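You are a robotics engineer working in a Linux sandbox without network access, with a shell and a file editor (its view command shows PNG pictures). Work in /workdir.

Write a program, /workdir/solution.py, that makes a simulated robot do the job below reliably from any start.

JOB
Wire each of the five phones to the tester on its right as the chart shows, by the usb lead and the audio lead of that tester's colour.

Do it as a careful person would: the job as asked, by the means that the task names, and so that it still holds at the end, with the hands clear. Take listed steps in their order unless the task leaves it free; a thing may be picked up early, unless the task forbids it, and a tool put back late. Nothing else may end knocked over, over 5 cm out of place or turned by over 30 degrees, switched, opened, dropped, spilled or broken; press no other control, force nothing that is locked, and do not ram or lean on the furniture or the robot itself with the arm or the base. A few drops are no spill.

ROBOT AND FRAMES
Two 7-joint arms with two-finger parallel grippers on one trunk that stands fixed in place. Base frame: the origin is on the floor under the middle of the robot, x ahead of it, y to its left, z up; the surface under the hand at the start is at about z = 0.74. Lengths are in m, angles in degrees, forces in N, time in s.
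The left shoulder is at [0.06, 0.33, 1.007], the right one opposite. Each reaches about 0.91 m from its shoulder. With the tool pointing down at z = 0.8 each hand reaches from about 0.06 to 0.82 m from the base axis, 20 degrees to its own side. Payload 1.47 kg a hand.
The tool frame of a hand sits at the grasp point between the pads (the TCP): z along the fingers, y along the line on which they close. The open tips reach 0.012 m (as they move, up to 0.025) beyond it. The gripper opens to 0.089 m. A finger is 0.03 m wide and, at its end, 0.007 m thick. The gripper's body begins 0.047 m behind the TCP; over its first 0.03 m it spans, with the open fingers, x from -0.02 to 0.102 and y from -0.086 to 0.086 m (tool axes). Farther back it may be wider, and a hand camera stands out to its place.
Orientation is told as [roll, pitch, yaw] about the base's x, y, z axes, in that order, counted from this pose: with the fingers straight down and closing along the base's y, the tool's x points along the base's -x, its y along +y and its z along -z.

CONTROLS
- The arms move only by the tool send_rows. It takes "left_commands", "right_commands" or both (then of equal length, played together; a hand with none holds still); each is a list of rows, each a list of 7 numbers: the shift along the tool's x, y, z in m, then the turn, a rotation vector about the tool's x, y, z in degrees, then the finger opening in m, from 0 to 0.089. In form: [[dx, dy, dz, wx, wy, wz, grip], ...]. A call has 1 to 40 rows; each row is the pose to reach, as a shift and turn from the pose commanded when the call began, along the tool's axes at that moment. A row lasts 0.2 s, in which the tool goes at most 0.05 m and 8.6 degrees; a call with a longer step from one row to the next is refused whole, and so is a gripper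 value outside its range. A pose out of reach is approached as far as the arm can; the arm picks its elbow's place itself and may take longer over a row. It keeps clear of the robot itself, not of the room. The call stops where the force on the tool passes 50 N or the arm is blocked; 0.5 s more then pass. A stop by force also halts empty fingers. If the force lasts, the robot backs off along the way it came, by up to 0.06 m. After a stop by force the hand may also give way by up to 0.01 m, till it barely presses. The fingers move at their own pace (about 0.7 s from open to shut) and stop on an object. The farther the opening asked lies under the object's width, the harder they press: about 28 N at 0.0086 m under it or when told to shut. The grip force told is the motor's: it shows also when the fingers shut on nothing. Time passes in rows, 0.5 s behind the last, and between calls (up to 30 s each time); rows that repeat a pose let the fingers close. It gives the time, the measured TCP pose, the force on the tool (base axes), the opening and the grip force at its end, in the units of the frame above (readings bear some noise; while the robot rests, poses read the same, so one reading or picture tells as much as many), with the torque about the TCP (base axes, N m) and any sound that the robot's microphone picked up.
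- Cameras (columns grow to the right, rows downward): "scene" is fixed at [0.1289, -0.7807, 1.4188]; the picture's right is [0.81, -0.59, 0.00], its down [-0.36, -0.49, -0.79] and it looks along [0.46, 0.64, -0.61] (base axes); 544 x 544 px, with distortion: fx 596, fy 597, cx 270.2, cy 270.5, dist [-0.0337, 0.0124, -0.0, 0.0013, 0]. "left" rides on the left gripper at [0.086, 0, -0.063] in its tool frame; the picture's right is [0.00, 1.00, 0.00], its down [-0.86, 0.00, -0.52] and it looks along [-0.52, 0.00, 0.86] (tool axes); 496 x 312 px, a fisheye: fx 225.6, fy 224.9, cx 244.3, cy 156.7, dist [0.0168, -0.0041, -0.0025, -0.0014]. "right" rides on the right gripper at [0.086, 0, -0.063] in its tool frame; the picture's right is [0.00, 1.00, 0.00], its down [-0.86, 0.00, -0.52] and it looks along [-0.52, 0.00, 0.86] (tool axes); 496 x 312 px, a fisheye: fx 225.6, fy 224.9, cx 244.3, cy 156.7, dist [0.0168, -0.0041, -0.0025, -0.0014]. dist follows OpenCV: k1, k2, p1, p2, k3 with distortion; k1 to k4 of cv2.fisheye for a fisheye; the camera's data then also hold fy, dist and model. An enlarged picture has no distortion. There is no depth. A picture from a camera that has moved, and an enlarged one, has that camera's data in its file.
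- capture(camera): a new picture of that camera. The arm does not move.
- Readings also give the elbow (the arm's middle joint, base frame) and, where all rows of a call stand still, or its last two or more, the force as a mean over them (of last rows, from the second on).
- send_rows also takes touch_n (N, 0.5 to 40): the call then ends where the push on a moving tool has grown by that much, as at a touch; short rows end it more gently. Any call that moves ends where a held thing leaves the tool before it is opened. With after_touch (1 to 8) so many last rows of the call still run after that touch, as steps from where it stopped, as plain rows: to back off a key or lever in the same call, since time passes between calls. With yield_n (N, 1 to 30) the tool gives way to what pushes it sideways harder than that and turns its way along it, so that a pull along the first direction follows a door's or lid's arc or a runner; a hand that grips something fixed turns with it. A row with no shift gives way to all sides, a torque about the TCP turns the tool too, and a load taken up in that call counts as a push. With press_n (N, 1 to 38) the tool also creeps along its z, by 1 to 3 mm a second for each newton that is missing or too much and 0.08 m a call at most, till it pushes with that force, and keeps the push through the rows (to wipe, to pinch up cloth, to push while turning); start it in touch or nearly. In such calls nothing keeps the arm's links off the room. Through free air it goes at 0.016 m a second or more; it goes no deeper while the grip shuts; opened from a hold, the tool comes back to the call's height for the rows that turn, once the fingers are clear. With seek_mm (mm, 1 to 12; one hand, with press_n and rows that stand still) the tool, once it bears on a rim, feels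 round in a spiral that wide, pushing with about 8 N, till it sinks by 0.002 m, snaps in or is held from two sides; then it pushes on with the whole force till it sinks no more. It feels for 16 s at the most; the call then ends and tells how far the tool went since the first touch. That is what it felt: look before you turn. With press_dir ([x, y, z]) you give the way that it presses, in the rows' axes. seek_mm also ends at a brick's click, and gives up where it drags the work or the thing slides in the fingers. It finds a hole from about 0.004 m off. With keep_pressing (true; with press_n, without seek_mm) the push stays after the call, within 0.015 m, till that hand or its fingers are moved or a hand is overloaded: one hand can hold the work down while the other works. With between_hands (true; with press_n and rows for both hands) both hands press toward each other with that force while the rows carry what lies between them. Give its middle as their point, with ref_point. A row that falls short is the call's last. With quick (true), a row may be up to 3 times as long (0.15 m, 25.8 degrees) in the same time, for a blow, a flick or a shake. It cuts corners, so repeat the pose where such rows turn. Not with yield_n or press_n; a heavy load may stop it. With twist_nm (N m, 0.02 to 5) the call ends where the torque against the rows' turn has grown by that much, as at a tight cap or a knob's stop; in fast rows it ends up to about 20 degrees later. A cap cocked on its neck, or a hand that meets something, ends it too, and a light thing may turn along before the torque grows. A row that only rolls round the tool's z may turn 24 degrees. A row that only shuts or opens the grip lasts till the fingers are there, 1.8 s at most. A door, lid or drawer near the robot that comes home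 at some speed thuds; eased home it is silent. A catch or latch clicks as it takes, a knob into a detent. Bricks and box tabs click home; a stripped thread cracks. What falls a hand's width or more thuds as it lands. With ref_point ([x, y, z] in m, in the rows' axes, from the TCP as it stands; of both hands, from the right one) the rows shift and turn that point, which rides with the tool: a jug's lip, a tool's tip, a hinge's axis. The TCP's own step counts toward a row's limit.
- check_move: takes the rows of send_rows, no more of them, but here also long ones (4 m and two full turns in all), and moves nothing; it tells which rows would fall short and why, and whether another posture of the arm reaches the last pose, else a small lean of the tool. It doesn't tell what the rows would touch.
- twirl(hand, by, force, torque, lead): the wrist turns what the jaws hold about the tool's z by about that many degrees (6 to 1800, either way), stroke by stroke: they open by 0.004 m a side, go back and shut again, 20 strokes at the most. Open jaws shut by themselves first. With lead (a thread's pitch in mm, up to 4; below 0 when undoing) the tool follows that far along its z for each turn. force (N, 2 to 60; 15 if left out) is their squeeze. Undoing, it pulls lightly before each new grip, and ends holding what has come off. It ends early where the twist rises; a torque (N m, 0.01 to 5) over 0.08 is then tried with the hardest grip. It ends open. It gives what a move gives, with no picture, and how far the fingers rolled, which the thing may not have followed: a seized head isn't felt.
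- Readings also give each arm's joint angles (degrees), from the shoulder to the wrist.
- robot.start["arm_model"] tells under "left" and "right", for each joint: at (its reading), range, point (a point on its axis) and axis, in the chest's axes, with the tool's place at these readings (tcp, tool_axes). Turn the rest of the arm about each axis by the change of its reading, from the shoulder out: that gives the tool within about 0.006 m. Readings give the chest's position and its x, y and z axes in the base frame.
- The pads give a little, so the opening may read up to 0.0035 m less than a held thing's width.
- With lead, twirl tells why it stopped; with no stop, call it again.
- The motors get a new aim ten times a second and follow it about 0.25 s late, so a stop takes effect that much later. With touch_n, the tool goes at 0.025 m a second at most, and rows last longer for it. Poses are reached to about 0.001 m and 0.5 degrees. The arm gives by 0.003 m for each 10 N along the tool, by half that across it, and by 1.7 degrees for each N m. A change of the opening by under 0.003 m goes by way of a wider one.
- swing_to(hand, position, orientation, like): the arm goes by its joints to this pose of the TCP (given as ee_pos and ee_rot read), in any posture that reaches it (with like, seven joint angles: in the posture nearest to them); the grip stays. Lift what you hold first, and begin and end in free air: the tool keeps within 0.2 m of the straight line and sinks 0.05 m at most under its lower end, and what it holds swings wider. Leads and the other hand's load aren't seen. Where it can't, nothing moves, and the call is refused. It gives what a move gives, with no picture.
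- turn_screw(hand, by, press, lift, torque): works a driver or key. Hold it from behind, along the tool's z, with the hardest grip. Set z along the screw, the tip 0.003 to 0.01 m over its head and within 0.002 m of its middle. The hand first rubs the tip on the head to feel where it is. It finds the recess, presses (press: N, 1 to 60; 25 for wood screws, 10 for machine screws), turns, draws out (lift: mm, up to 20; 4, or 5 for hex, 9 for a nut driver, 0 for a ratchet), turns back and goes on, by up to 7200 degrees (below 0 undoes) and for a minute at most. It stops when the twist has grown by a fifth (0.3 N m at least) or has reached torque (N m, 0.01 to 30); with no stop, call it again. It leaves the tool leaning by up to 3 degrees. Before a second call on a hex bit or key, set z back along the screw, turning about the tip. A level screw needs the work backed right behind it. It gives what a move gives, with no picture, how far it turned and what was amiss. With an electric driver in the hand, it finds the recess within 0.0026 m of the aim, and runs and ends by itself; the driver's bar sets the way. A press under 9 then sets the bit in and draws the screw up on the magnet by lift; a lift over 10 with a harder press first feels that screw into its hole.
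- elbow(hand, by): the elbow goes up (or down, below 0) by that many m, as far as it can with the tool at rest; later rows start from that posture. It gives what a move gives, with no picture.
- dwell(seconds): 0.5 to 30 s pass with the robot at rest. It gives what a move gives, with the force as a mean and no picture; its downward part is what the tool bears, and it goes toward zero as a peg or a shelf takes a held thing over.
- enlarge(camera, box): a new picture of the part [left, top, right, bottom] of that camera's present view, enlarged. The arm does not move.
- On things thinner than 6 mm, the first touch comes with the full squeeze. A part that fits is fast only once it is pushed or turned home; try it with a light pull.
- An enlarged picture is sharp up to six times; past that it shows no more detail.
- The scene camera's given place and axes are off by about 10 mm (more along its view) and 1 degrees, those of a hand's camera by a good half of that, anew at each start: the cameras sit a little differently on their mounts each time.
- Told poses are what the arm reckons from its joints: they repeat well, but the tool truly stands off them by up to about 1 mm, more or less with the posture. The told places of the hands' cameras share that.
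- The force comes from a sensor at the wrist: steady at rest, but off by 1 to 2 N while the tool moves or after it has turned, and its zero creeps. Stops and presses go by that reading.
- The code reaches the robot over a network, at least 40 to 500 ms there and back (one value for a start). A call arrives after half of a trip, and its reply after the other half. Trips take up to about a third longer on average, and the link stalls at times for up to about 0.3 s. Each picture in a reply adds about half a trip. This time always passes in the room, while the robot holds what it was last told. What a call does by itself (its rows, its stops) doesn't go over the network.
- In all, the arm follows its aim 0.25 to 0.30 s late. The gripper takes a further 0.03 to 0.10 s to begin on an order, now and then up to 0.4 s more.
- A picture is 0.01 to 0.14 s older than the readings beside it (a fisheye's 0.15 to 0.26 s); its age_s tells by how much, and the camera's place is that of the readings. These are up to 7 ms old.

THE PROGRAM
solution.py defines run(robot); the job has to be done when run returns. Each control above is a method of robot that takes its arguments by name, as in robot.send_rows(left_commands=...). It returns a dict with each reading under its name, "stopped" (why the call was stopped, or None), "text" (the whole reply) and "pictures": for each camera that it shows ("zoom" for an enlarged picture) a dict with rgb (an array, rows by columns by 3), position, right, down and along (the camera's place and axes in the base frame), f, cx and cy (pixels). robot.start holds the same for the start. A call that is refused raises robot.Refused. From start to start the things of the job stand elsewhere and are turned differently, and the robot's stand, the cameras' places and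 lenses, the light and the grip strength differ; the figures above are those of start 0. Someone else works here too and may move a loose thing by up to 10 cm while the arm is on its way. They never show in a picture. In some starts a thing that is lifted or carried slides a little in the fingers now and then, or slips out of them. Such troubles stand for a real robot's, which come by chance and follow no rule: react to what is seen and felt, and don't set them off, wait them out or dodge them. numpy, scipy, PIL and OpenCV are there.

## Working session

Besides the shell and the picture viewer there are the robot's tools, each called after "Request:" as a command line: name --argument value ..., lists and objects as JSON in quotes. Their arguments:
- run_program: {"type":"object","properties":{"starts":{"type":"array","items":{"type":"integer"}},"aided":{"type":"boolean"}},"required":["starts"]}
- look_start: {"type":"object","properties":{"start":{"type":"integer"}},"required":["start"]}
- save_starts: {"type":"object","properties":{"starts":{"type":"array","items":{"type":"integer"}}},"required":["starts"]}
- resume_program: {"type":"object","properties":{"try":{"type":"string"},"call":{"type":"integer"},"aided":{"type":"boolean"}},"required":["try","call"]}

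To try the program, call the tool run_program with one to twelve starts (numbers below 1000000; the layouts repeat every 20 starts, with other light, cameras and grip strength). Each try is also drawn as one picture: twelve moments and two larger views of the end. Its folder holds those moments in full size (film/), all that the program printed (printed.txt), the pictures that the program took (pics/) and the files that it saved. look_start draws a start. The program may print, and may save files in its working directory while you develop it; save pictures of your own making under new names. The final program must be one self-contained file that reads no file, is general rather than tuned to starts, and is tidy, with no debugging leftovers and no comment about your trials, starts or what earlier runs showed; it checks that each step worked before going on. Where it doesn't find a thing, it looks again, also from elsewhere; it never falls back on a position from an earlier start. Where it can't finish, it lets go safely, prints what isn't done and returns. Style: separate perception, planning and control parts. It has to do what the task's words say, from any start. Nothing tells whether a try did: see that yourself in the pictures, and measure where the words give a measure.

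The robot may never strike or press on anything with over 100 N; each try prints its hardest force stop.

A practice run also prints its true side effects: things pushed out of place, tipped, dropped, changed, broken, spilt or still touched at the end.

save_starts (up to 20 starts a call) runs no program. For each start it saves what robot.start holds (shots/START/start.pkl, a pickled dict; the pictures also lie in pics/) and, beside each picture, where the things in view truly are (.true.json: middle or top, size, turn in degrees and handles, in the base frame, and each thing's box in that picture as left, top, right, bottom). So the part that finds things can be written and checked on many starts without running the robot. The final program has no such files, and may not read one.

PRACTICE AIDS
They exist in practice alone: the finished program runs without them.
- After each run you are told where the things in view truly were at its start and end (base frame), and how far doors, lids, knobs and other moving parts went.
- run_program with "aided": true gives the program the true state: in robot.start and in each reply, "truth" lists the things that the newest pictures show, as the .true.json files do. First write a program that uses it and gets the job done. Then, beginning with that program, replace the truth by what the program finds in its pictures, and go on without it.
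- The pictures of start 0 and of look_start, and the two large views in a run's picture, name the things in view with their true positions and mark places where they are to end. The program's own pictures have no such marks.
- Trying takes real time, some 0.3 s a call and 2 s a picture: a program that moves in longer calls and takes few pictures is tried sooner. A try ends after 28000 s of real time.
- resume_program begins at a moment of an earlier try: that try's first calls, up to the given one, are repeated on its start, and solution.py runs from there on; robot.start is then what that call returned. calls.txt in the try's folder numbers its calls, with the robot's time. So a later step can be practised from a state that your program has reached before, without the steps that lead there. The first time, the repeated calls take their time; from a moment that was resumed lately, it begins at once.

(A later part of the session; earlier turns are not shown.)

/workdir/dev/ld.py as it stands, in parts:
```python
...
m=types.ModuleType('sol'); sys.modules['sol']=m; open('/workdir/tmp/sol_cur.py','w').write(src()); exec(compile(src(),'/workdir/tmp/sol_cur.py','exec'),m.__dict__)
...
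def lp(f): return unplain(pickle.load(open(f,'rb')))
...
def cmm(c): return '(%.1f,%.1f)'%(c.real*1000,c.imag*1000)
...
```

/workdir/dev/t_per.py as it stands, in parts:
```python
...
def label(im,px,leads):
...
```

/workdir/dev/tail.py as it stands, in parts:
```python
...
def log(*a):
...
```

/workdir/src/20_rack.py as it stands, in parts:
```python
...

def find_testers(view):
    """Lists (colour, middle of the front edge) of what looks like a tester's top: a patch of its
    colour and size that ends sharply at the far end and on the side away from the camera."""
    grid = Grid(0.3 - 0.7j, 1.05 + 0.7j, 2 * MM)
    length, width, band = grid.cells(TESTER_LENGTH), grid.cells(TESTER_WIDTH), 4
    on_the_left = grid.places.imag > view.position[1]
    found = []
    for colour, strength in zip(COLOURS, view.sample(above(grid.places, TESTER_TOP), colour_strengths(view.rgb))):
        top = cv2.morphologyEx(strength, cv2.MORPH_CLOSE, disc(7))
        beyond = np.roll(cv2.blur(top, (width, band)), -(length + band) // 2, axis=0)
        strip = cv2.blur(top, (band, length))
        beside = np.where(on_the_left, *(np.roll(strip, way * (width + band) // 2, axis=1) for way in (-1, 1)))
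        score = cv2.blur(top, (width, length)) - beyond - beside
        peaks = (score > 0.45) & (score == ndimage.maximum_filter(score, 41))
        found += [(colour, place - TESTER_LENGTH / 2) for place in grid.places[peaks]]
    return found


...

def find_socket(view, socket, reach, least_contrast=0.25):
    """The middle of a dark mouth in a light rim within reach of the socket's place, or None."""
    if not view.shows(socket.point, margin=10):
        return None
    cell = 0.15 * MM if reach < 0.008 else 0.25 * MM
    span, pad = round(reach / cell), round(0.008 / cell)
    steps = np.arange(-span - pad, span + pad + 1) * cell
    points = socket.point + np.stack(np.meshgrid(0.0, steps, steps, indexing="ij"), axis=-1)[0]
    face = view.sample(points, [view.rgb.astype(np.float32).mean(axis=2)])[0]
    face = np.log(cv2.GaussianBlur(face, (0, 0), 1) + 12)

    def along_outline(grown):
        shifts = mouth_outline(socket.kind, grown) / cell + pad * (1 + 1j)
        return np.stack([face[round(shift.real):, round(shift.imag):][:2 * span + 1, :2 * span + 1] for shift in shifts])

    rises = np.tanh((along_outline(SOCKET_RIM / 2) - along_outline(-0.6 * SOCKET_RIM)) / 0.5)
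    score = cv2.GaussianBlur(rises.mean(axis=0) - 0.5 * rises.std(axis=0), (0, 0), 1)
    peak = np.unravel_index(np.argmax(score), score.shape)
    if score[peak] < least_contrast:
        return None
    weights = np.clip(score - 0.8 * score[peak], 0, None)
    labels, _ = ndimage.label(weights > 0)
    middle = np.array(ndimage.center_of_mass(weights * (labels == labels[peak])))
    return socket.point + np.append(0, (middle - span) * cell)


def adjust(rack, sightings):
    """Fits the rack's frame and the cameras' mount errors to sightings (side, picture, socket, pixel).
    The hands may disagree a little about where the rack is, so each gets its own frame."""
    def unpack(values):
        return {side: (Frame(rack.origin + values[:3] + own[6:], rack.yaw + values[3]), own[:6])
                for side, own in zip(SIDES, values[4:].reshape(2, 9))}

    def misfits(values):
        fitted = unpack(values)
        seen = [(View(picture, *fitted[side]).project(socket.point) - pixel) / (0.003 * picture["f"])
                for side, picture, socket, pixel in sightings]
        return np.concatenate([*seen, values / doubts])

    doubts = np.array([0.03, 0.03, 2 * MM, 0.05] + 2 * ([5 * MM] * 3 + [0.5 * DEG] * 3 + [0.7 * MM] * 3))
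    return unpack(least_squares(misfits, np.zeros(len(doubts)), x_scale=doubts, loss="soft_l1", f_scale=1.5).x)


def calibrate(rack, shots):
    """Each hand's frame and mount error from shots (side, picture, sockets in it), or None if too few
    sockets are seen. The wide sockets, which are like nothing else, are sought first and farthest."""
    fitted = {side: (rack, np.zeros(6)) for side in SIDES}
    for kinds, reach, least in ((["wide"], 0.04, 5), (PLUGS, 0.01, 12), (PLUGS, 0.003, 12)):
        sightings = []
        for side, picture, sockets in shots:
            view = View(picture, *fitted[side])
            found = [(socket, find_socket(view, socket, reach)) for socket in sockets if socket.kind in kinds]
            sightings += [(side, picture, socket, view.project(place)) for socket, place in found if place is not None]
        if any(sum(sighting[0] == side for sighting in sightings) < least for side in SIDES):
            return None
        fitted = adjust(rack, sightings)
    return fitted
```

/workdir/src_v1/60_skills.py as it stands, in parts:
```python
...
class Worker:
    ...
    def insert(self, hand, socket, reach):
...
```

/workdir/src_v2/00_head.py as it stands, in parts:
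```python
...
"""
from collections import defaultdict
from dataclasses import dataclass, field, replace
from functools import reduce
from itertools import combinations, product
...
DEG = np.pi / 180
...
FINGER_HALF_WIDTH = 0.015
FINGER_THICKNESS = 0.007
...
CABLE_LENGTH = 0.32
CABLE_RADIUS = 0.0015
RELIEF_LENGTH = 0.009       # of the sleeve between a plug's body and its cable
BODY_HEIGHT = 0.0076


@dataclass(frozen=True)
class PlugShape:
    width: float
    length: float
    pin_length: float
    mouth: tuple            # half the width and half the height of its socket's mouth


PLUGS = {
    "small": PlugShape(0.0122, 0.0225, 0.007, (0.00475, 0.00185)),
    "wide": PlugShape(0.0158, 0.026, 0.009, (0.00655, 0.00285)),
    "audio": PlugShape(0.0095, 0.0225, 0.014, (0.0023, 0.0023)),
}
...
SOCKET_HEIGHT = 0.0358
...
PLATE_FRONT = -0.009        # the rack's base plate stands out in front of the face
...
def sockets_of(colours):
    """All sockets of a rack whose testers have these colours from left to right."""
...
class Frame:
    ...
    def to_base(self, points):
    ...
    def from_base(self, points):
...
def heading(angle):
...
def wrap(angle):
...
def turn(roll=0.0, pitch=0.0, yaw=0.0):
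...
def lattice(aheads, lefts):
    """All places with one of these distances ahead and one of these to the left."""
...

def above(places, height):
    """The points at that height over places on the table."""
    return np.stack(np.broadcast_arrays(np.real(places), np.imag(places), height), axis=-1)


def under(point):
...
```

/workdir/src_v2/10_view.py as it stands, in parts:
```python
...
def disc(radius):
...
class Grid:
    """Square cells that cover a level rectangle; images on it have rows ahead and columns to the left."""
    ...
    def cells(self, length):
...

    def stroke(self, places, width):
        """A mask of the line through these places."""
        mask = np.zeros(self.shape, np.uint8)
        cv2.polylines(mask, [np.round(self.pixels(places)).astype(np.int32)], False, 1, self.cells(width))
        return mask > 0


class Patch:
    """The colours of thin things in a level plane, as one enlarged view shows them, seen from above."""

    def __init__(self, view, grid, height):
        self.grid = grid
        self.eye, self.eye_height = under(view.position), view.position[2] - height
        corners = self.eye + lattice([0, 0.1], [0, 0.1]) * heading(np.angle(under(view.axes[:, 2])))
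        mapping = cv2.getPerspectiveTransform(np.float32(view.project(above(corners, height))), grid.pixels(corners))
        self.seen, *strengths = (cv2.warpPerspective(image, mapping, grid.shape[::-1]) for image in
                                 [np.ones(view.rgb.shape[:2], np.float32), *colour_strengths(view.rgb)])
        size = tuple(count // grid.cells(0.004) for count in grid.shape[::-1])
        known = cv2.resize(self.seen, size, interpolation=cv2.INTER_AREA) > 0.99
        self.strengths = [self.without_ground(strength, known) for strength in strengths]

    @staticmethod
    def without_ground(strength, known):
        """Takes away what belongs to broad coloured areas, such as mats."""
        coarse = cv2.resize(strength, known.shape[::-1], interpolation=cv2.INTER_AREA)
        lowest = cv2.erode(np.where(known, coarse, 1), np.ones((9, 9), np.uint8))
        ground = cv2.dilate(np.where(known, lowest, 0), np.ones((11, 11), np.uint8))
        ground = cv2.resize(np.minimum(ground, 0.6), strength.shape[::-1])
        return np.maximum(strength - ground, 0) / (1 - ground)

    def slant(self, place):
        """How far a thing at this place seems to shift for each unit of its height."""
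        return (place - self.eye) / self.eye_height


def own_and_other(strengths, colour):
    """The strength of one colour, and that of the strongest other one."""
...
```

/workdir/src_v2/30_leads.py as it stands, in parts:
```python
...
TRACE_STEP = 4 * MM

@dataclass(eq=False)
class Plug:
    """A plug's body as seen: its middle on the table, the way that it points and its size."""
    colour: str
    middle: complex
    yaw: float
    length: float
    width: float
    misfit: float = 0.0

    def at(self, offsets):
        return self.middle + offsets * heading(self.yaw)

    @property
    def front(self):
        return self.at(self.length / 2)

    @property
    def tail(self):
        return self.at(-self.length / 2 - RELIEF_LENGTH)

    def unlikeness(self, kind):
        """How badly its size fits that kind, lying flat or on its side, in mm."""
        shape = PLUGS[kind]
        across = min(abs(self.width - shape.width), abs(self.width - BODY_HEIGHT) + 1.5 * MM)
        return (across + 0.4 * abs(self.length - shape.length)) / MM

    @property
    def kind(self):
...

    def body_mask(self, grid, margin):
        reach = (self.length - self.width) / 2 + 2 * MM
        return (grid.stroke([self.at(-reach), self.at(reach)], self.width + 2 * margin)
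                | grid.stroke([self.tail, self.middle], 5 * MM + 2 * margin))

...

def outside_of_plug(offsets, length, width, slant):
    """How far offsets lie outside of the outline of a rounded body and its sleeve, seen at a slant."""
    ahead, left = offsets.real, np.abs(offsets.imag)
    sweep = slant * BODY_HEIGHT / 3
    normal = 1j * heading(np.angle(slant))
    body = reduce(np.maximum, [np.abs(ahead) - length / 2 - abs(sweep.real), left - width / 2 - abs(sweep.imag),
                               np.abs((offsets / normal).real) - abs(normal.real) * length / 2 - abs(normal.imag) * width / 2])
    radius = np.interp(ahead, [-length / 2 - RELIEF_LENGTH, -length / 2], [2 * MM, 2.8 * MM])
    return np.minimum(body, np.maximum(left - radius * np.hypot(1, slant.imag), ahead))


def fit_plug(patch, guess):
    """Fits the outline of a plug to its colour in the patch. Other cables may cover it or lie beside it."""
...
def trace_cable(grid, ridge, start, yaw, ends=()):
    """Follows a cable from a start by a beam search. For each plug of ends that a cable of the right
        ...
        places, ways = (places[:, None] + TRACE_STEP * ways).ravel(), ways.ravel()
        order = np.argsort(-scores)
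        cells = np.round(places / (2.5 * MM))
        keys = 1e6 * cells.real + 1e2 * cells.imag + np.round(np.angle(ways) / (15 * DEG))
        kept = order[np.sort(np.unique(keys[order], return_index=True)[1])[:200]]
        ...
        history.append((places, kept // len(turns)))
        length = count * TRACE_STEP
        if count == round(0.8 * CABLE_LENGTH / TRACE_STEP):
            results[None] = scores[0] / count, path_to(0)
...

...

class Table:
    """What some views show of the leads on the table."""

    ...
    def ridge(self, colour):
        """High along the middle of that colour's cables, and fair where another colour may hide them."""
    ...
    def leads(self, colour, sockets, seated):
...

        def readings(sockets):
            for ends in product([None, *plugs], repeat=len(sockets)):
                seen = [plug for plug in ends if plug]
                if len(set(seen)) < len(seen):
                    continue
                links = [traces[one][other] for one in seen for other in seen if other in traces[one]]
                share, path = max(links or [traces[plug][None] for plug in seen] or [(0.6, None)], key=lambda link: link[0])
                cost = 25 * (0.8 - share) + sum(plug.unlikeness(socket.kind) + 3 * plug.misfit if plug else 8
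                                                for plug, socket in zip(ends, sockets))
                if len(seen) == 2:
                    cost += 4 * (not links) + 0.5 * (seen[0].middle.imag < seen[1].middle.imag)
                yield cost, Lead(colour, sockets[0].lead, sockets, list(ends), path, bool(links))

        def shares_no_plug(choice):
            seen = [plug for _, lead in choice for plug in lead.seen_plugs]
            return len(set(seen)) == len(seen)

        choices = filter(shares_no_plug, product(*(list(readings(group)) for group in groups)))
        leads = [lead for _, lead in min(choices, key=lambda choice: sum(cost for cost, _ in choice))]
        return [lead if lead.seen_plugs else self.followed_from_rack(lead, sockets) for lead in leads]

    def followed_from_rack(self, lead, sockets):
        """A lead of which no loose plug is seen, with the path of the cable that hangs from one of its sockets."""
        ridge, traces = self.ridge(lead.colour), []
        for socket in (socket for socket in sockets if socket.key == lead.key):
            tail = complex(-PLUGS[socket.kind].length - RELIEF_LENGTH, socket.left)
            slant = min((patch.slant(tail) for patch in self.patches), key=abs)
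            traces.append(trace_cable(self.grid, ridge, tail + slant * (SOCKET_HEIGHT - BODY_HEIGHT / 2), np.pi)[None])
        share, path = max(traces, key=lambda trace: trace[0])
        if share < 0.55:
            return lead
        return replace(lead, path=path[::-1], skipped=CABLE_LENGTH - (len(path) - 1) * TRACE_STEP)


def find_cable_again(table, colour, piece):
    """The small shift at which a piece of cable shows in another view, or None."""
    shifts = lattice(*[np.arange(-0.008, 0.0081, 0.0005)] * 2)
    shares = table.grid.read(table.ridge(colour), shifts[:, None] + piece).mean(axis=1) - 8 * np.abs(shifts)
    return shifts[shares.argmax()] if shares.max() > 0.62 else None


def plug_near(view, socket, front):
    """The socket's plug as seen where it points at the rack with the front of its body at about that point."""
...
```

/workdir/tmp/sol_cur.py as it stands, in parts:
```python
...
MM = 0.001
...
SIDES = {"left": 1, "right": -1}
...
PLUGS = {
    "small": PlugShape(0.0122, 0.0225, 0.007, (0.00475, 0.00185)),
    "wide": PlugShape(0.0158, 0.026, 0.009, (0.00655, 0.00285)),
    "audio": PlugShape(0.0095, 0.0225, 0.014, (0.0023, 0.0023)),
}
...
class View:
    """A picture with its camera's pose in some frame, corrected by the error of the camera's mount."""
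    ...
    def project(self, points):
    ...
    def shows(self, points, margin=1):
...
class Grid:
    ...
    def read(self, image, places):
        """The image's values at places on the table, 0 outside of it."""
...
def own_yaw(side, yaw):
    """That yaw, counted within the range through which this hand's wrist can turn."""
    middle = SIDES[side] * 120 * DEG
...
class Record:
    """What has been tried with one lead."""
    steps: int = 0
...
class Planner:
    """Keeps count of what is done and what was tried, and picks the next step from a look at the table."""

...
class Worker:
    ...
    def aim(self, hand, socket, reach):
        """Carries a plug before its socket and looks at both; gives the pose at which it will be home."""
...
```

```bash
cd /workdir; python3 - <<'E'
s=open('src/20_rack.py').read()
a=s.index('def calibrate(')
s=s[:a]+'''def calibrate(rack, shots):
    """Each hand's frame and mount error from shots (side, picture, sockets in it), or None if too few
    sockets are seen. The wide sockets, which are like nothing else, are sought first and farthest,
    and also as they would look from a camera that sits nearer or farther off."""
    fitted = {side: (rack, np.zeros(6)) for side in SIDES}
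    for kinds, reach, depths, least in CALIBRATION_ROUNDS:
        sightings = []
        for side, picture, sockets in shots:
            frame, mount_error = fitted[side]
            for socket in (socket for socket in sockets if socket.kind in kinds):
                views = [View(picture, frame, mount_error + [0, 0, depth, 0, 0, 0]) for depth in depths]
                contrast, point, view = max(((*find_socket(view, socket, reach), view) for view in views), key=lambda find: find[0])
                if contrast > LEAST_CONTRAST:
                    sightings.append((side, picture, socket, view.project(point)))
        log('sightings', [sum(sighting[0] == side for sighting in sightings) for side in SIDES])  #DBG
        if any(sum(sighting[0] == side for sighting in sightings) < least for side in SIDES):
            return None
        fitted = adjust(rack, sightings)
    return fitted


'''
s=s.replace('''def find_socket(view, socket, reach, least_contrast=0.25):
    """The middle of a dark mouth in a light rim within reach of the socket's place, or None."""
    if not view.shows(socket.point, margin=10):
        return None
    cell = 0.15 * MM if reach < 0.008 else 0.25 * MM''','''def find_socket(view, socket, reach):
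    """The contrast and the middle of the clearest dark mouth in a light rim within reach of the socket's place."""
    if not view.shows(socket.point, margin=10):
        return 0, socket.point
    cell = 0.15 * MM if reach < 0.008 else 0.3 * MM''')
s=s.replace('''    if score[peak] < least_contrast:
        return None
''','''    if score[peak] <= 0:
        return 0, socket.point
''').replace("    return socket.point + np.append(0, (middle - span) * cell)","    return score[peak], socket.point + np.append(0, (middle - span) * cell)")
s=s.replace('''def find_testers(view):''','''LEAST_CONTRAST = 0.25
# The kinds of socket that are sought, how far off, at which depths of the camera, and how many a hand must see.
CALIBRATION_ROUNDS = [(["wide"], 0.036, (-0.016, 0, 0.016), 4), (PLUGS, 0.01, (-0.008, 0.008), 8), (PLUGS, 0.003, (0,), 12)]


def find_testers(view):''')
open('src/20_rack.py','w').write(s)
E
sed -i 's/^rng=/m.log=lambda *a:print(a[1],end="")\nrng=/' dev/t_cal2.py; python3 dev/t_cal2.py 011
```

```text
[8, 8][28, 26][28, 25][8, 8][28, 26][28, 25][8, 8][28, 26][28, 25][8, 8][28, 26][28, 25]start1/cal01.pkl ['[2.7 -6.3 -0.3] [0.2 1.3 -2.3][651.5 -42.7 740.7] 5.8s', '0.13', '0.00', '0.00', '0.00']
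[8, 8][31, 32][31, 32][8, 8][31, 32][31, 32][8, 8][31, 32][31, 32][8, 8][31, 32][31, 32]start11/cal01.pkl ['[5.8 -2.4 -1.1] [-0.2 -0.8 7.5][551.9 -42.0 740.5] 5.8s', '0.00', '0.00', '0.00', '0.00']
[8, 8][23, 27][23, 27][8, 8][23, 27][23, 27][8, 8][23, 27][23, 27][8, 8][23, 27][23, 27]start12/cal01.pkl ['[7.1 -2.7 17.7] [8.3 3.0 -16.3][701.2 8.1 741.2] 6.2s', None, '0.00', '0.00', '0.00']
[8, 8][27, 26][25, 27][8, 8][27, 26][25, 27][8, 8][27, 26][25, 27][8, 8][27, 26][25, 27]start12/cal02.pkl ['[7.1 -2.2 17.7] [8.0 3.8 -16.4][701.3 8.2 741.3] 6.3s', '0.09', '0.00', '0.00', '0.00']
[8, 8][31, 31][31, 31][8, 8][31, 31][31, 31][8, 8][31, 31][31, 31][8, 8][31, 31][31, 31]start16/cal01.pkl ['[0.6 -3.3 0.5] [-2.5 -0.9 -3.8][551.0 -92.9 740.5] 5.4s', '0.01', '0.00', '0.00', '0.00']
[8, 8][30, 31][31, 31][8, 8][30, 31][31, 31][8, 8][30, 31][31, 31][8, 8][30, 31][31, 31]start3/cal01.pkl ['[5.6 -4.4 0.4] [-1.4 -2.1 -6.2][552.1 -142.6 740.7] 5.8s', '0.01', '0.00', '0.00', '0.00']
[8, 8][31, 30][31, 30][8, 8][31, 30][31, 30][8, 8][31, 30][31, 30][8, 8][31, 30][31, 30]start7/cal01.pkl ['[8.5 -0.1 -2.2] [-1.2 -1.4 2.9][651.0 -92.1 740.4] 6.4s', '0.01', '0.00', '0.00', '0.00']
```

```bash
cd /workdir; python3 - <<'E'
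def sub(f,*pairs):
    s=open(f).read()
    for a,b in pairs:
        assert s.count(a)==1,(f,a,s.count(a))
        s=s.replace(a,b)
    open(f,'w').write(s)
def between(f,a,b,new):
    s=open(f).read(); i=s.index(a); j=s.index(b,i) if b else len(s)
    open(f,'w').write(s[:i]+new+s[j:])

sub('src/20_rack.py',("([5 * MM] * 3 + [0.5 * DEG] * 3","([5 * MM, 5 * MM, 10 * MM] + [0.5 * DEG] * 3"))
sub('src/00_head.py',
 ("    mouth: tuple            # half the width and half the height of its socket's mouth\n",
  "    mouth: tuple            # half the width and half the height of its socket's mouth\n    held_length: float      # of its outline, as the hand's camera sees it lying level in the fingers\n"),
 ("(0.00475, 0.00185))","(0.00475, 0.00185), 0.0242)"),("(0.00655, 0.00285))","(0.00655, 0.00285), 0.0285)"),("(0.0023, 0.0023))","(0.0023, 0.0023), 0.0231)"),
 ("from functools import reduce","from functools import cached_property, reduce"))
between('src/10_view.py','    def stroke(self','class Patch','''    def paint(self, mask, places, width=None, value=1):
        """Paints the line of that width through these places, or without a width the area that they bound."""
        pixels = [np.round(16 * self.pixels(places)).astype(np.int32)]
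        if width:
            cv2.polylines(mask, pixels, False, value, self.cells(width), shift=4)
        else:
            cv2.fillPoly(mask, pixels, value, shift=4)


''')
between('src/30_leads.py','    def body_mask(','def outside_of_plug','''    def outline(self, margin=0.0):
        return self.at(rectangle(-self.length / 2 - margin, self.length / 2 + margin, self.width / 2 + margin))

    def pin_outline(self):
        shape = PLUGS[self.kind]
        return self.at(rectangle(0, self.length / 2 + shape.pin_length, shape.mouth[0]))


''')
sub('src/00_head.py',('''def above(places''','''def rectangle(back, front, half_width):
    """The corners of a rectangle that lies along the first axis."""
    return lattice([back, front], [-half_width, half_width])[[0, 1, 3, 2]]


def above(places'''))
between('src/30_leads.py','@dataclass(eq=False)\nclass Lead','class Table','''@dataclass(eq=False)
class End:
    """A loose end of a lead: its socket, its plug if that is seen, and its cable's path from there on in even steps."""
    socket: Socket
    plug: Plug = None
    path: np.ndarray = None


@dataclass(eq=False)
class Lead:
    """A lead that is not yet fully plugged in."""
    ends: list
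    whole: bool             # whether its cable is followed all the way from one loose plug to the other

    @property
    def key(self):
        return self.ends[0].socket.key

    @property
    def plugs(self):
        return [end.plug for end in self.ends if end.plug]

    @property
    def paths(self):
        return [end.path for end in self.ends if end.path is not None]


''')
between('src/30_leads.py','        def readings(sockets)','def find_cable_again','''        def readings(sockets):
            for pair in product([None, *plugs], repeat=len(sockets)):
                seen = [plug for plug in pair if plug]
                if len(set(seen)) < len(seen):
                    continue
                links = [(*traces[one][other], one) for one in seen for other in seen if other in traces[one]]
                if links:
                    share, path, start = max(links, key=lambda link: link[0])
                    paths = {plug: path if plug is start else path[::-1] for plug in seen}
                else:
                    share = max((traces[plug][None][0] for plug in seen), default=0.6)
                    paths = {plug: traces[plug][None][1] for plug in seen}
                cost = 25 * (0.8 - share) + sum(plug.unlikeness(socket.kind) + 3 * plug.misfit if plug else 8
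                                                for plug, socket in zip(pair, sockets))
                if len(seen) == 2:
                    cost += 4 * (not links) + 0.5 * (seen[0].middle.imag < seen[1].middle.imag)
                yield cost, Lead([End(socket, plug, paths.get(plug)) for socket, plug in zip(sockets, pair)], bool(links))

        def shares_no_plug(choice):
            seen = [plug for _, lead in choice for plug in lead.plugs]
            return len(set(seen)) == len(seen)

        choices = filter(shares_no_plug, product(*(list(readings(group)) for group in groups)))
        leads = [lead for _, lead in min(choices, key=lambda choice: sum(cost for cost, _ in choice))]
        for lead in leads:
            if len(lead.ends) == 1 and not lead.plugs:
                lead.ends[0].path = self.path_to_rack(next(socket for socket in seated if socket.key == lead.key))
        return leads

    def path_to_rack(self, socket):
        """The path of the cable that hangs from a socket, from its far end on, or None."""
        tail = complex(-PLUGS[socket.kind].length - RELIEF_LENGTH, socket.left)
        slant = min((patch.slant(tail) for patch in self.patches), key=abs)
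        start = tail + slant * (SOCKET_HEIGHT - BODY_HEIGHT / 2)
        share, path = trace_cable(self.grid, self.ridge(socket.colour), start, np.pi)[None]
        return path[::-1] if share > 0.55 else None

    def cover(self, colour, places):
        """How strongly other colours show, instead of this one, at these places."""
        own, other = own_and_other([self.grid.read(strength, places) for strength in self.strengths], colour)
        return other * (own < 0.4)


''')
sub('src/30_leads.py',("if count == round(0.8 * CABLE_LENGTH / TRACE_STEP):","if count == round(0.88 * CABLE_LENGTH / TRACE_STEP):"))
between('src/30_leads.py','def plug_near',None,'''def patch_before_rack(view, point):
    """What a view shows round a point before the face, in the level plane through it."""
    low, high = under(point) - 0.045 - 0.02j, under(point) + 0.018 + 0.02j
    return Patch(view, Grid(low, complex(min(high.real, -3 * MM), high.imag), 0.3 * MM), point[2])


def find_held_plug(view, socket, front):
    """The middle of the front of a held plug's body, which should be about that point, and the angle by
    which it points down; None if it is not seen. A plug that points down looks shorter; it was taken
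    with its lowest edge on the table. The sleeve tells where it is sideways, as no finger hides that."""
    shape, patch = PLUGS[socket.kind], patch_before_rack(view, front)
    plug = fit_plug(patch, Plug(socket.colour, under(front) - shape.length / 2, 0.0, shape.length, shape.width))
    rear = plug.at(-plug.length / 2)
    log('fit', cmm(plug.front - under(front)), 'yaw %.1f %.1fx%.1f m%.2f' % (plug.yaw / DEG, plug.length * 1e3, plug.width * 1e3, plug.misfit))  #DBG
    if plug.misfit > 0.5 or abs(plug.front - under(front)) > 8 * MM:
        return None

    slant, droops = patch.slant(rear).real, np.arange(-12, 45, 0.5) * DEG
    sines, cosines = np.sin(droops), np.cos(droops)
    changes = ((shape.length - 2 * EDGE_RADIUS) * (cosines - 1 - slant * sines)
               + (BODY_HEIGHT - 2 * EDGE_RADIUS) * (sines + slant * (cosines - 1)))
    best = np.argmin(np.abs(shape.held_length + changes - plug.length))
    rises = np.maximum(shape.pin_length * sines + (shape.mouth[1] - BODY_HEIGHT / 2) * cosines, -shape.length * sines)
    rise = max(rises[best], 0)

    lefts = front[1] + np.arange(-25, 26) * 0.2 * MM
    sleeve = lattice(rear.real - slant * BODY_HEIGHT / 3 - np.arange(1, 5) * MM, lefts).reshape(4, -1)
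    weights = np.clip(patch.grid.read(patch.strengths[COLOURS.index(socket.colour)], sleeve).mean(axis=0) - 0.2, 1e-6, None)
    ahead = plug.front.real - rise * patch.slant(plug.front).real
    return np.array([ahead, np.average(lefts, weights=weights), front[2] + rise]), droops[best]


def looks_seated(view, socket):
    """Whether a plug's body shows before the socket and ends where a seated one does."""
    shape, patch = PLUGS[socket.kind], patch_before_rack(view, socket.point)
    own = patch.strengths[COLOURS.index(socket.colour)]
    rear = complex(-shape.length, socket.left)
    flanks = np.array([-1, 1]) * (shape.width / 2 - 1.2 * MM)
    inside, behind = (patch.grid.read(own, rear + lattice(aheads, flanks)) for aheads in ([0.003, 0.006], [-0.0055, -0.007]))
    log('seat', socket, np.round(inside, 1), np.round(behind, 1))  #DBG
    return inside.mean() > 0.4 and behind.min() < 0.6


''')
sub('src/00_head.py',("BODY_HEIGHT = 0.0076\n","BODY_HEIGHT = 0.0076\nEDGE_RADIUS = 0.002         # of a plug's body\n"))
E
cat > src/40_plan.py <<'E'
# ======================================================================================
# Planning: reach
# ======================================================================================

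SHOULDER = np.array([0.06, 0.33, 1.007])
WRIST_HEIGHT = 0.273        # above the finger tips
WRIST_RANGE = (0.25, 0.694)     # of its level distance from the shoulder


def pose_at(place, height, yaw=0.0, pitch=0.0, roll=0.0):
    return np.array([place.real, place.imag, height, roll, pitch, yaw], float)


def own_yaw(side, yaw):
    """That yaw, counted within the range through which this hand's wrist can turn."""
    middle = SIDES[side] * 115 * DEG
    return middle + wrap(yaw - middle)


@dataclass
class Arm:
    """What one arm can reach near the table."""
    side: str
    frame: Frame

    @property
    def sign(self):
        return SIDES[self.side]

    def outwards(self, place):
        """How far a place lies out to this arm's own side."""
        return self.sign * self.frame.to_base(above(place, 0))[1]

    def reaches(self, places, yaw=0.0, pitch=0.0):
        shoulder = under(self.frame.from_base(SHOULDER * [1, self.sign, 1]))
        distances = np.abs(places + WRIST_HEIGHT * np.sin(pitch) * heading(yaw) - shoulder)
        return (WRIST_RANGE[0] < distances) & (distances < WRIST_RANGE[1])

    def least_turn(self, place):
        """The wrist turns far to its own side, but to the other only this far, and less the farther out it is."""
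        return max(-50 + 92 * self.outwards(place), -45) * DEG

    def way_to_hold(self, plug, socket):
        """The yaw and the pitch at which the hand can take a plug and bring it home, or None."""
        turned, least = self.sign * own_yaw(self.side, plug.yaw), self.least_turn(plug.middle)
        if not least - 15 * DEG < turned < 170 * DEG:
            return None
        yaw = self.sign * max(turned, least)
        for pitch in np.arange(0, -13, -1) * DEG:
            if self.reaches(plug.middle, yaw, pitch) and self.reaches(1j * socket.left - GRASP_BACK, 0, pitch):
                return yaw, pitch
        return None


# ======================================================================================
# Planning: grasps
# ======================================================================================

GRASP_BACK = 0.018          # from a plug body's front to the middle of the fingers
OVER_CABLES = 0.003         # a height at which the finger tips pass over cables and still get a plug


@dataclass
class Grasp:
    """Where and how far the finger tips go down, along which way the thing lies between them, and how open they are."""
    place: complex
    yaw: float
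    opening: float
    height: float = None    # None: till they feel the table


class Room:
    """What is in the way on the table: cables, and solid things such as plugs and the rack."""

    def __init__(self, table, seated, leaving=None):
        """The lead that is leaving does not count."""
        grid = self.grid = table.grid
        thin = (table.strengths > 0.4).astype(np.uint8)
        solids = (grid.places.real > PLATE_FRONT).astype(np.uint8)
        for plug in (plug for colour in COLOURS for plug in table.plugs(colour)):
            own = thin[COLOURS.index(plug.colour)]
            grid.paint(own, plug.outline(2.5 * MM), value=0)
            grid.paint(own, [plug.middle, plug.tail], 9 * MM, value=0)
            if not (leaving and plug in leaving.plugs):
                grid.paint(solids, plug.outline())
                grid.paint(solids, plug.pin_outline())
        for path in leaving.paths if leaving else []:
            grid.paint(thin[COLOURS.index(leaving.key[0])], path, 8 * MM, value=0)
        for socket in seated:
            shape = PLUGS[socket.kind]
            grid.paint(solids, 1j * socket.left + rectangle(-shape.length, 0, shape.width / 2))
            grid.paint(solids, lattice([0, -0.05], [socket.left]), 4 * MM)
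        cables = thin.max(axis=0)
        solids |= cv2.morphologyEx(cables, cv2.MORPH_OPEN, disc(grid.cells(4 * MM)))
        self.cables, self.solids = np.float32(cables), np.float32(solids)

    @cached_property
    def distances(self):
        return [cv2.distanceTransform(np.uint8(mask == 0), cv2.DIST_L2, 3) * np.float32(self.grid.cell)
                for mask in (self.solids, self.cables)]

    def crowding(self, places):
        """The cost of laying a plug on these places (last axis), for want of room round it."""
        from_solids, from_cables = (self.grid.read(distances, places).min(axis=-1) for distances in self.distances)
        return 20 * np.square(1 - np.minimum(from_solids / 0.028, 1)) + 4 * np.square(1 - np.minimum(from_cables / 0.016, 1))

    def grasp_round(self, outline, place, yaw, margins):
        """A grasp that leaves margins to the right and left of an outline, and the shares of the
        fingers' way that solid things and cables take up."""
        lefts = ((outline - place) / heading(yaw)).imag
        edges, sides = np.array([lefts.min(), lefts.max()]), np.array([-1, 1])
        opened = edges + sides * margins
        swept = np.linspace(edges + sides * 1.3 * MM, opened + sides * (FINGER_THICKNESS + MM), 7).ravel()
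        swept = place + lattice(np.linspace(-FINGER_HALF_WIDTH, FINGER_HALF_WIDTH, 13), swept) * heading(yaw)
        shares = (np.mean(self.grid.read(mask, swept) > 0.5) for mask in (self.solids, self.cables))
        return Grasp(place + 1j * opened.mean() * heading(yaw), yaw, np.ptp(opened)), *shares


def plug_grasp(plug, yaw, room):
    """The cost and the best grasp of a plug's body at that yaw; the grasp is None if there is no room for any."""
    outline = replace(plug, width=max(plug.width, PLUGS[plug.kind].width)).outline()
    best = np.inf, None
    for back, *margins in product([0, 4 * MM], *[[4.5 * MM, 3 * MM, 1.5 * MM]] * 2):
        grasp, solids, cables = room.grasp_round(outline, plug.at(plug.length / 2 - GRASP_BACK - back), yaw, margins)
        cost = (back + 9 * MM - sum(margins)) / 0.012 + (cables > 0) + 8 * cables
        if not solids and cost < best[0]:
            best = cost, replace(grasp, height=OVER_CABLES if cables else None)
    return best


def cable_grasps(path, indices, room):
    """Yields (cost, index, grasp) for grasps at points of a cable's path; their yaws point to its start."""
    for index, skew in product(indices, np.array([0, -15, 15]) * DEG):
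        held = path[max(index - 4, 0):index + 5]
        yaw = np.angle(held[0] - held[-1]) + skew
        outline = np.add.outer(held, 2.5j * MM * heading(yaw) * np.array([-1, 1]))
        grasp, solids, cables = room.grasp_round(outline, path[index], yaw, np.array([2.5 * MM] * 2))
        if not solids:
            yield 2 * abs(skew) + 6 * (cables > 0) + 40 * cables, index, grasp


def is_covered(table, plug):
    """Whether a cable of another colour lies on a plug's body."""
    places = plug.at(lattice(np.linspace(-0.45, 0.45, 12) * plug.length, np.array([-0.15, 0.15]) * plug.width))
    return table.cover(plug.colour, places).max() > 0.5


def crossings_over(table, lead):
    """How many cables of other colours lie across a lead."""
    path = lead.paths[0]
    places = np.interp(np.arange(0, len(path) - 1, 0.25), range(len(path)), path)
    return ndimage.label(table.cover(lead.key[0], places) > 0.5)[1]


# ======================================================================================
# Planning: the next step
# ======================================================================================

CARRY_HEIGHT = 0.046        # of the finger tips that carry a plug
DRAG_HEIGHT = 0.01          # of the finger tips that drag a cable
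LANDING_GAP = 0.081         # between the plugs of a lead that is laid down by its bend
LOOP_REACH = 0.16           # from the face, of a lead that is plugged in
STEPS_PER_LEAD = 14
FAIR_RISK = 6


@dataclass
class PlugIn:
    """Take a loose plug to its socket."""
    arm: Arm
    end: End

    @property
    def tag(self):
        return self.end.socket, self.arm.side


@dataclass
class Move:
    """Take a lead by its cable or a plug, and lay it down where it is easier to plug in."""
    arm: Arm
    end: End
    grasp: Grasp
    width: float            # of what is taken
    piece: np.ndarray       # of the lead round the grasp, by which it is found again
    way: list               # of the finger tips
    landing: complex


@dataclass
class Record:
    """What has been tried with one lead."""
    steps: int = 0
    setbacks: Counter = field(default_factory=Counter)  # in plugging in, since it was last moved
    landings: list = field(default_factory=list)
    failed_grasps: list = field(default_factory=list)


def nearness(places, spots, radius=0.012):
    """About 1 for each of the spots that lies at a place, fading with the distance."""
    return sum(np.exp(-np.abs((places - spot) / radius) ** 2) for spot in spots)


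class Planner:
    """Keeps count of what is done and what was tried, and picks the next step from a look at the table."""

    def __init__(self, sockets, frame):
        self.sockets, self.seated = sockets, set()
        self.arms = [Arm(side, frame) for side in SIDES]
        self.records = defaultdict(Record)

    @property
    def open_sockets(self):
        return [socket for socket in self.sockets if socket not in self.seated]

    def note(self, step, worked):
        record = self.records[step.end.socket.key]
        record.steps += 1
        if isinstance(step, PlugIn) and worked:
            self.seated.add(step.end.socket)
        elif isinstance(step, PlugIn):
            record.setbacks[step.tag] += 1
        elif worked:
            record.landings.append(step.landing)
            record.setbacks.clear()
        else:
            record.failed_grasps.append(step.grasp.place)

    def next_step(self, table):
        """The most promising step, or None. Leads are plugged in from where they lie while that is safe,
        those that are half done first; only then are leads moved."""
        leads = [lead for colour in COLOURS for lead in table.leads(colour, self.sockets, self.seated) if lead.paths]
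        room, offers = Room(table, self.seated), []
        for lead in (lead for lead in leads if self.records[lead.key].steps < STEPS_PER_LEAD):
            own = list(self.plug_ins(table, room, lead))
            if min((risk for risk, _ in own), default=np.inf) > FAIR_RISK:
                own += self.moves(table, room, lead)
            urgency = 4 * (len(lead.ends) == 1) - self.harm_to_others(lead, leads)
            offers += [(risk - urgency, step) for risk, step in own]
        log('leads', [(l.key[0][0] + l.key[1][0], [e.plug and (cmm(e.plug.middle), round(e.plug.yaw / DEG)) for e in l.ends]) for l in leads if self.records[l.key].steps or not l.whole])  #DBG
        log('offers', ' '.join('%s%s:%.1f' % (type(s).__name__[0], short(s), c) for c, s in sorted(offers, key=lambda o: o[0])[:14]))  #DBG
        return min(offers, key=lambda offer: offer[0])[1] if offers else None

    def station_of(self, lead):
        return 1j * np.mean([socket.left for socket in self.sockets if socket.key == lead.key])

    def harm_to_others(self, lead, leads):
        """The cost of the loose plugs that a lead's loop may come to lie on. It trails to where the lead is now."""
        if len(lead.ends) == 1:
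            return 0
        station = self.station_of(lead)
        way = np.angle(lead.paths[0].mean() - 0.05 - station)
        plugs = np.array([plug.middle for other in leads if other is not lead for plug in other.plugs], complex)
        offsets = (plugs - station) / heading(way)
        half_width = 0.07 if lead.key[1] == "audio" else 0.045
        inside = np.minimum(half_width - np.abs(offsets.imag), LOOP_REACH - offsets.real)
        usb_waits = lead.key[1] == "audio" and any(other.key == (lead.key[0], "usb") for other in leads)
        return np.sum(1 + np.tanh(inside / 0.015)) + usb_waits

    # ---- Plugging in

    def plug_ins(self, table, room, lead):
        """Yields (risk, step) for the ways to plug in an end of a lead from where it lies."""
        record = self.records[lead.key]
        for end, arm in product(lead.ends, self.arms):
            hold = end.plug and arm.way_to_hold(end.plug, end.socket)
            risk, grasp = plug_grasp(end.plug, hold[0], room) if hold else (0, None)
            if grasp is None:
                continue
            step = PlugIn(arm, end)
            risk += (8 * is_covered(table, end.plug) + 3.5 * record.setbacks[step.tag] - 6 * hold[1]
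                     + 4 * abs(wrap(hold[0] - end.plug.yaw)) + 5 * max(-arm.outwards(1j * end.socket.left), 0))
            for other in (other for other in lead.ends if other is not end):
                risk += self.risk_to_other_end(table, room, end, other) + 1.2 * crossings_over(table, lead)
            yield risk, step

    @staticmethod
    def risk_to_other_end(table, room, end, other):
        """The other plug stays where it is and turns about; it must be easy to take afterwards."""
        if other.plug is None:
            return 10
        plugs = [plug for colour in COLOURS for plug in table.plugs(colour) if plug not in (end.plug, other.plug)]
        start = end.plug.middle
        way = 1j * end.socket.left - 0.06 - start
        share = np.clip(((other.plug.middle - start) / way).real, 0, 1)
        passes_it = share > 0 and (way.imag > 0) == (other.plug.middle.imag > start.imag) and abs(way.imag) > 0.02
        return (min(plug_grasp(other.plug, other.plug.yaw, room)[0], 9) / 1.5 + 7 * is_covered(table, other.plug)
                + 4 * nearness(other.plug.middle, [plug.middle for plug in plugs], 0.03) + 3 * passes_it)

    # ---- Moving a lead

    def moves(self, table, room, lead):
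        """Lists (cost, step) for the ways to make a lead easier to plug in."""
        record, cleared = self.records[lead.key], Room(table, self.seated, lead)
        offers = [offer for end in lead.ends if end.path is not None for offer in self.shifts(table, room, cleared, lead, end)]
        if len(lead.ends) == 2:
            offers += self.relays(room, cleared, lead)
        return [(cost + 3 * len(record.landings) + 5 * nearness(step.grasp.place, record.failed_grasps), step)
                for cost, step in offers]

    def landings(self, lead, aim, cleared, plug_lefts):
        """Places round an aim, and the cost of laying plugs down at these offsets from each."""
        places = lattice(np.arange(-0.17, -0.054, 0.005), aim.imag + np.arange(-0.12, 0.121, 0.004))
        costs = np.abs((places - aim) / 0.09) ** 2 + 3 * nearness(places, self.records[lead.key].landings)
        for left in plug_lefts:
            costs += cleared.crowding(places[:, None] + lattice(np.arange(-0.024, 0.021, 0.004), [left]))
        return places, costs

    def shifts(self, table, room, cleared, lead, end):
        """Yields (cost, step) for laying one end down so that it points at the rack. It is held by
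        the plug, or else by the cable behind it, and then first drawn out backwards."""
        plug = end.plug
        grasps = [(7 + cost + 0.25 * index, grasp, 2 * CABLE_RADIUS, 0.02 + index * TRACE_STEP, end.path[max(index - 8, 0):index + 9])
                  for cost, index, grasp in cable_grasps(end.path, range(2, 24), room)]
        if plug and not is_covered(table, plug):
            cost, grasp = plug_grasp(plug, plug.yaw, room)
            if grasp:
                piece = np.append(np.linspace(plug.middle, plug.tail, 5), end.path[1:6])
                grasps.append((4 + cost, grasp, PLUGS[plug.kind].width, abs(plug.middle - grasp.place), piece))

        others = [other.plug.middle for other in lead.ends if other is not end and other.plug]
        places, costs = self.landings(lead, 1j * end.socket.left - 0.08, cleared, [0])
        costs += 20 * nearness(places, others, 0.03) + 4 * bool(others)
        for (cost, grasp, width, to_plug, piece), arm in product(grasps, self.arms):
            fair = costs + np.where(arm.reaches(places - to_plug), np.abs(places - to_plug - grasp.place) / 0.1, np.inf)
            if arm.reaches(grasp.place) and fair.min() < np.inf:
                landing, yaw = places[fair.argmin()], wrap(grasp.yaw)
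                last_yaw = 0.0 if arm.sign * yaw > arm.least_turn(grasp.place) else arm.sign * np.pi
                by_plug = width > 2 * CABLE_RADIUS
                height, drawn = (CARRY_HEIGHT, 0) if by_plug else (DRAG_HEIGHT, 0.03)
                way = [pose_at(grasp.place - drawn * heading(yaw), height, yaw + last_yaw), pose_at(landing - to_plug, height, last_yaw)]
                yield cost + fair.min() / 2, Move(arm, end, replace(grasp, yaw=yaw + last_yaw), width, piece, way, landing)

    def relays(self, room, cleared, lead):
        """Yields (cost, step) for lifting a lead by its very middle, which frees it from the others,
        and laying it down on top of them. Lifted elsewhere, it would kink."""
        end = next(end for end in lead.ends if end.path is not None)
        path = end.path
        middle = (len(path) - 1) / 2 if lead.whole else CABLE_LENGTH / 2 / TRACE_STEP
        places, costs = self.landings(lead, self.station_of(lead) - 0.07, cleared, [LANDING_GAP / 2, -LANDING_GAP / 2])
        quarter = np.linspace(0, np.pi / 2, 7)
        for (cost, index, grasp), arm in product(cable_grasps(path, range(int(middle) - 1, int(middle) + 3), room), self.arms):
            hang = (middle + abs(index - middle)) * TRACE_STEP + 0.015
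            touch_downs = places + 0.019
            fair = np.where(arm.reaches(touch_downs - hang) & arm.reaches(touch_downs) & (touch_downs.real - hang > -0.29), costs, np.inf)
            if not arm.reaches(grasp.place) or fair.min() == np.inf:
                continue
            touch_down = touch_downs[fair.argmin()]
            plugs = np.mean([plug.middle for plug in lead.plugs])
            lift_off = complex(np.clip(plugs.real, -0.22, -0.2), plugs.imag)
            inside = path[max(index - 16, 0):index + 17].mean() - grasp.place
            yaw = arm.sign * (15 * DEG + (arm.sign * grasp.yaw - 15 * DEG) % np.pi)
            last_yaw = own_yaw(arm.side, -np.copysign(np.pi / 2, (inside / heading(yaw)).imag))
            if arm.sign * last_yaw < 0:
                continue
            way = [*(pose_at(lift_off + (grasp.place - lift_off) * np.cos(angle), hang * np.sin(angle), yaw) for angle in quarter[1:]),
                   pose_at(lift_off, 1.25 * hang, yaw), pose_at(touch_down, 1.25 * hang, last_yaw),
                   *(pose_at(touch_down - hang * np.sin(angle), max(hang * np.cos(angle), 0.012), last_yaw) for angle in quarter)]
            step = Move(arm, end, replace(grasp, yaw=yaw), 2 * CABLE_RADIUS, path[max(index - 8, 0):index + 9], way, touch_down - 0.019)
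            yield 7 + cost + abs(index - middle) + 3 * (not lead.whole) + fair.min() / 2, step


E
sed -i 's/^from collections import defaultdict/from collections import Counter, defaultdict/' src/00_head.py
cat >> dev/tail.py <<'E'
def short(s):
    k=s.end.socket; return k.colour[0]+k.lead[0]+k.device[0]+'/'+s.arm.side[0]+(('r' if len(s.way)>4 else 'b' if s.width>0.005 else 'c') if isinstance(s,Move) else '')
E
cat >> dev/ld.py <<'E'
def short(s):
    k=s.end.socket; return k.colour[0]+k.lead[0]+k.device[0]+'/'+s.arm.side[0]+(('r' if len(s.way)>4 else 'b' if s.width>0.005 else 'c') if isinstance(s,Move) else '')
m.short=short
E
cat > dev/t_plan.py <<'E'
import sys; sys.path.insert(0,'dev')
from ld import *
import time
def planner_for(run):
    rack,shots,f=lp(sorted(glob.glob(f'runs/{run}/cal*.pkl'))[-1]); return Planner(sockets_of(['red','yellow','green','blue','purple']),f['left'][0])
def table_of(run,n):
    views,seated,hw=lp(f'runs/{run}/survey{int(n):02d}.pkl'); return Table(views,Grid(complex(-0.41,-hw),complex(-0.004,hw),0.8*MM)),set(seated)
if __name__=='__main__':
    for n in sys.argv[1:]:
        if 'start' in n: run=n; continue
        p=planner_for(run); t=time.process_time(); table,p.seated=table_of(run,n); t1=time.process_time()
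        print(run,n); s=p.next_step(table); print('   %.1f+%.1fs'%(t1-t,time.process_time()-t1))
E
python3 dev/t_plan.py 011_start11 1 011_start16 1 011_start1 1 011_start3 1 011_start7 1 011_start12 1
```

```text
011_start11 1
leads []
offers Prat/l:3.3 Prap/l:3.3 Ppup/r:4.0 Pyap/l:4.6 Pput/r:4.6 Pbap/r:5.4 Pyap/r:5.4 Prat/r:5.5 Pgat/r:6.1 Prup/l:6.2 Pgup/r:6.3 Pgup/l:6.3 Pyut/l:6.3 Pgat/l:6.6
   0.6+1.4s
011_start16 1
leads []
offers Pput/r:1.1 Ppup/r:2.1 Pgup/r:3.5 Pgup/l:3.8 Prup/l:3.9 Prap/l:4.3 Pyut/l:4.3 Prat/l:4.3 Ppat/r:4.7 Pbut/r:4.7 Prat/r:5.2 Pbap/r:6.5 Prut/l:6.6 Pgut/r:6.9
   1.1+1.4s
011_start1 1
leads []
offers Prat/l:3.8 Prap/l:4.0 Pbut/r:4.0 Pgup/r:4.2 Pgup/l:4.4 Pyap/l:5.9 Prup/l:6.1 Pput/r:6.6 Ppup/r:6.7 Pgat/r:6.8 Pbap/r:7.0 Pbup/r:7.7 Pyut/l:7.9 Pgut/r:7.9
   0.5+1.4s
011_start3 1
leads []
offers Pput/r:0.1 Ppup/r:3.1 Prat/l:3.9 Prap/l:3.9 Pyut/r:4.1 Pyut/l:4.1 Prup/l:4.3 Prat/r:4.5 Ppat/r:4.8 Prup/r:6.0 Pbut/r:6.1 Prut/l:6.6 Pyap/l:6.6 Pyap/r:7.0
   0.5+1.5s
011_start7 1
leads []
offers Pbut/r:3.1 Pbap/r:5.0 Prup/l:5.4 Pgup/r:5.4 Pbup/r:5.7 Pgup/l:5.7 Prat/l:6.4 Pyut/l:6.4 Prap/l:6.8 Pyap/l:7.3 Ppat/r:7.6 Prut/l:8.1 Pbat/r:8.2 Pgut/r:8.5
   0.4+1.4s
011_start12 1
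leads []
offers Prup/l:2.5 Pput/r:2.7 Ppup/r:2.9 Pbut/r:4.6 Prut/l:5.4 Ppat/r:5.5 Pyut/l:5.5 Pgup/l:6.1 Pgup/r:6.3 Pyap/l:6.7 Pgat/r:7.4 Pbap/r:7.6 Pbup/r:7.6 Ppap/r:8.1
   0.6+1.4s
```

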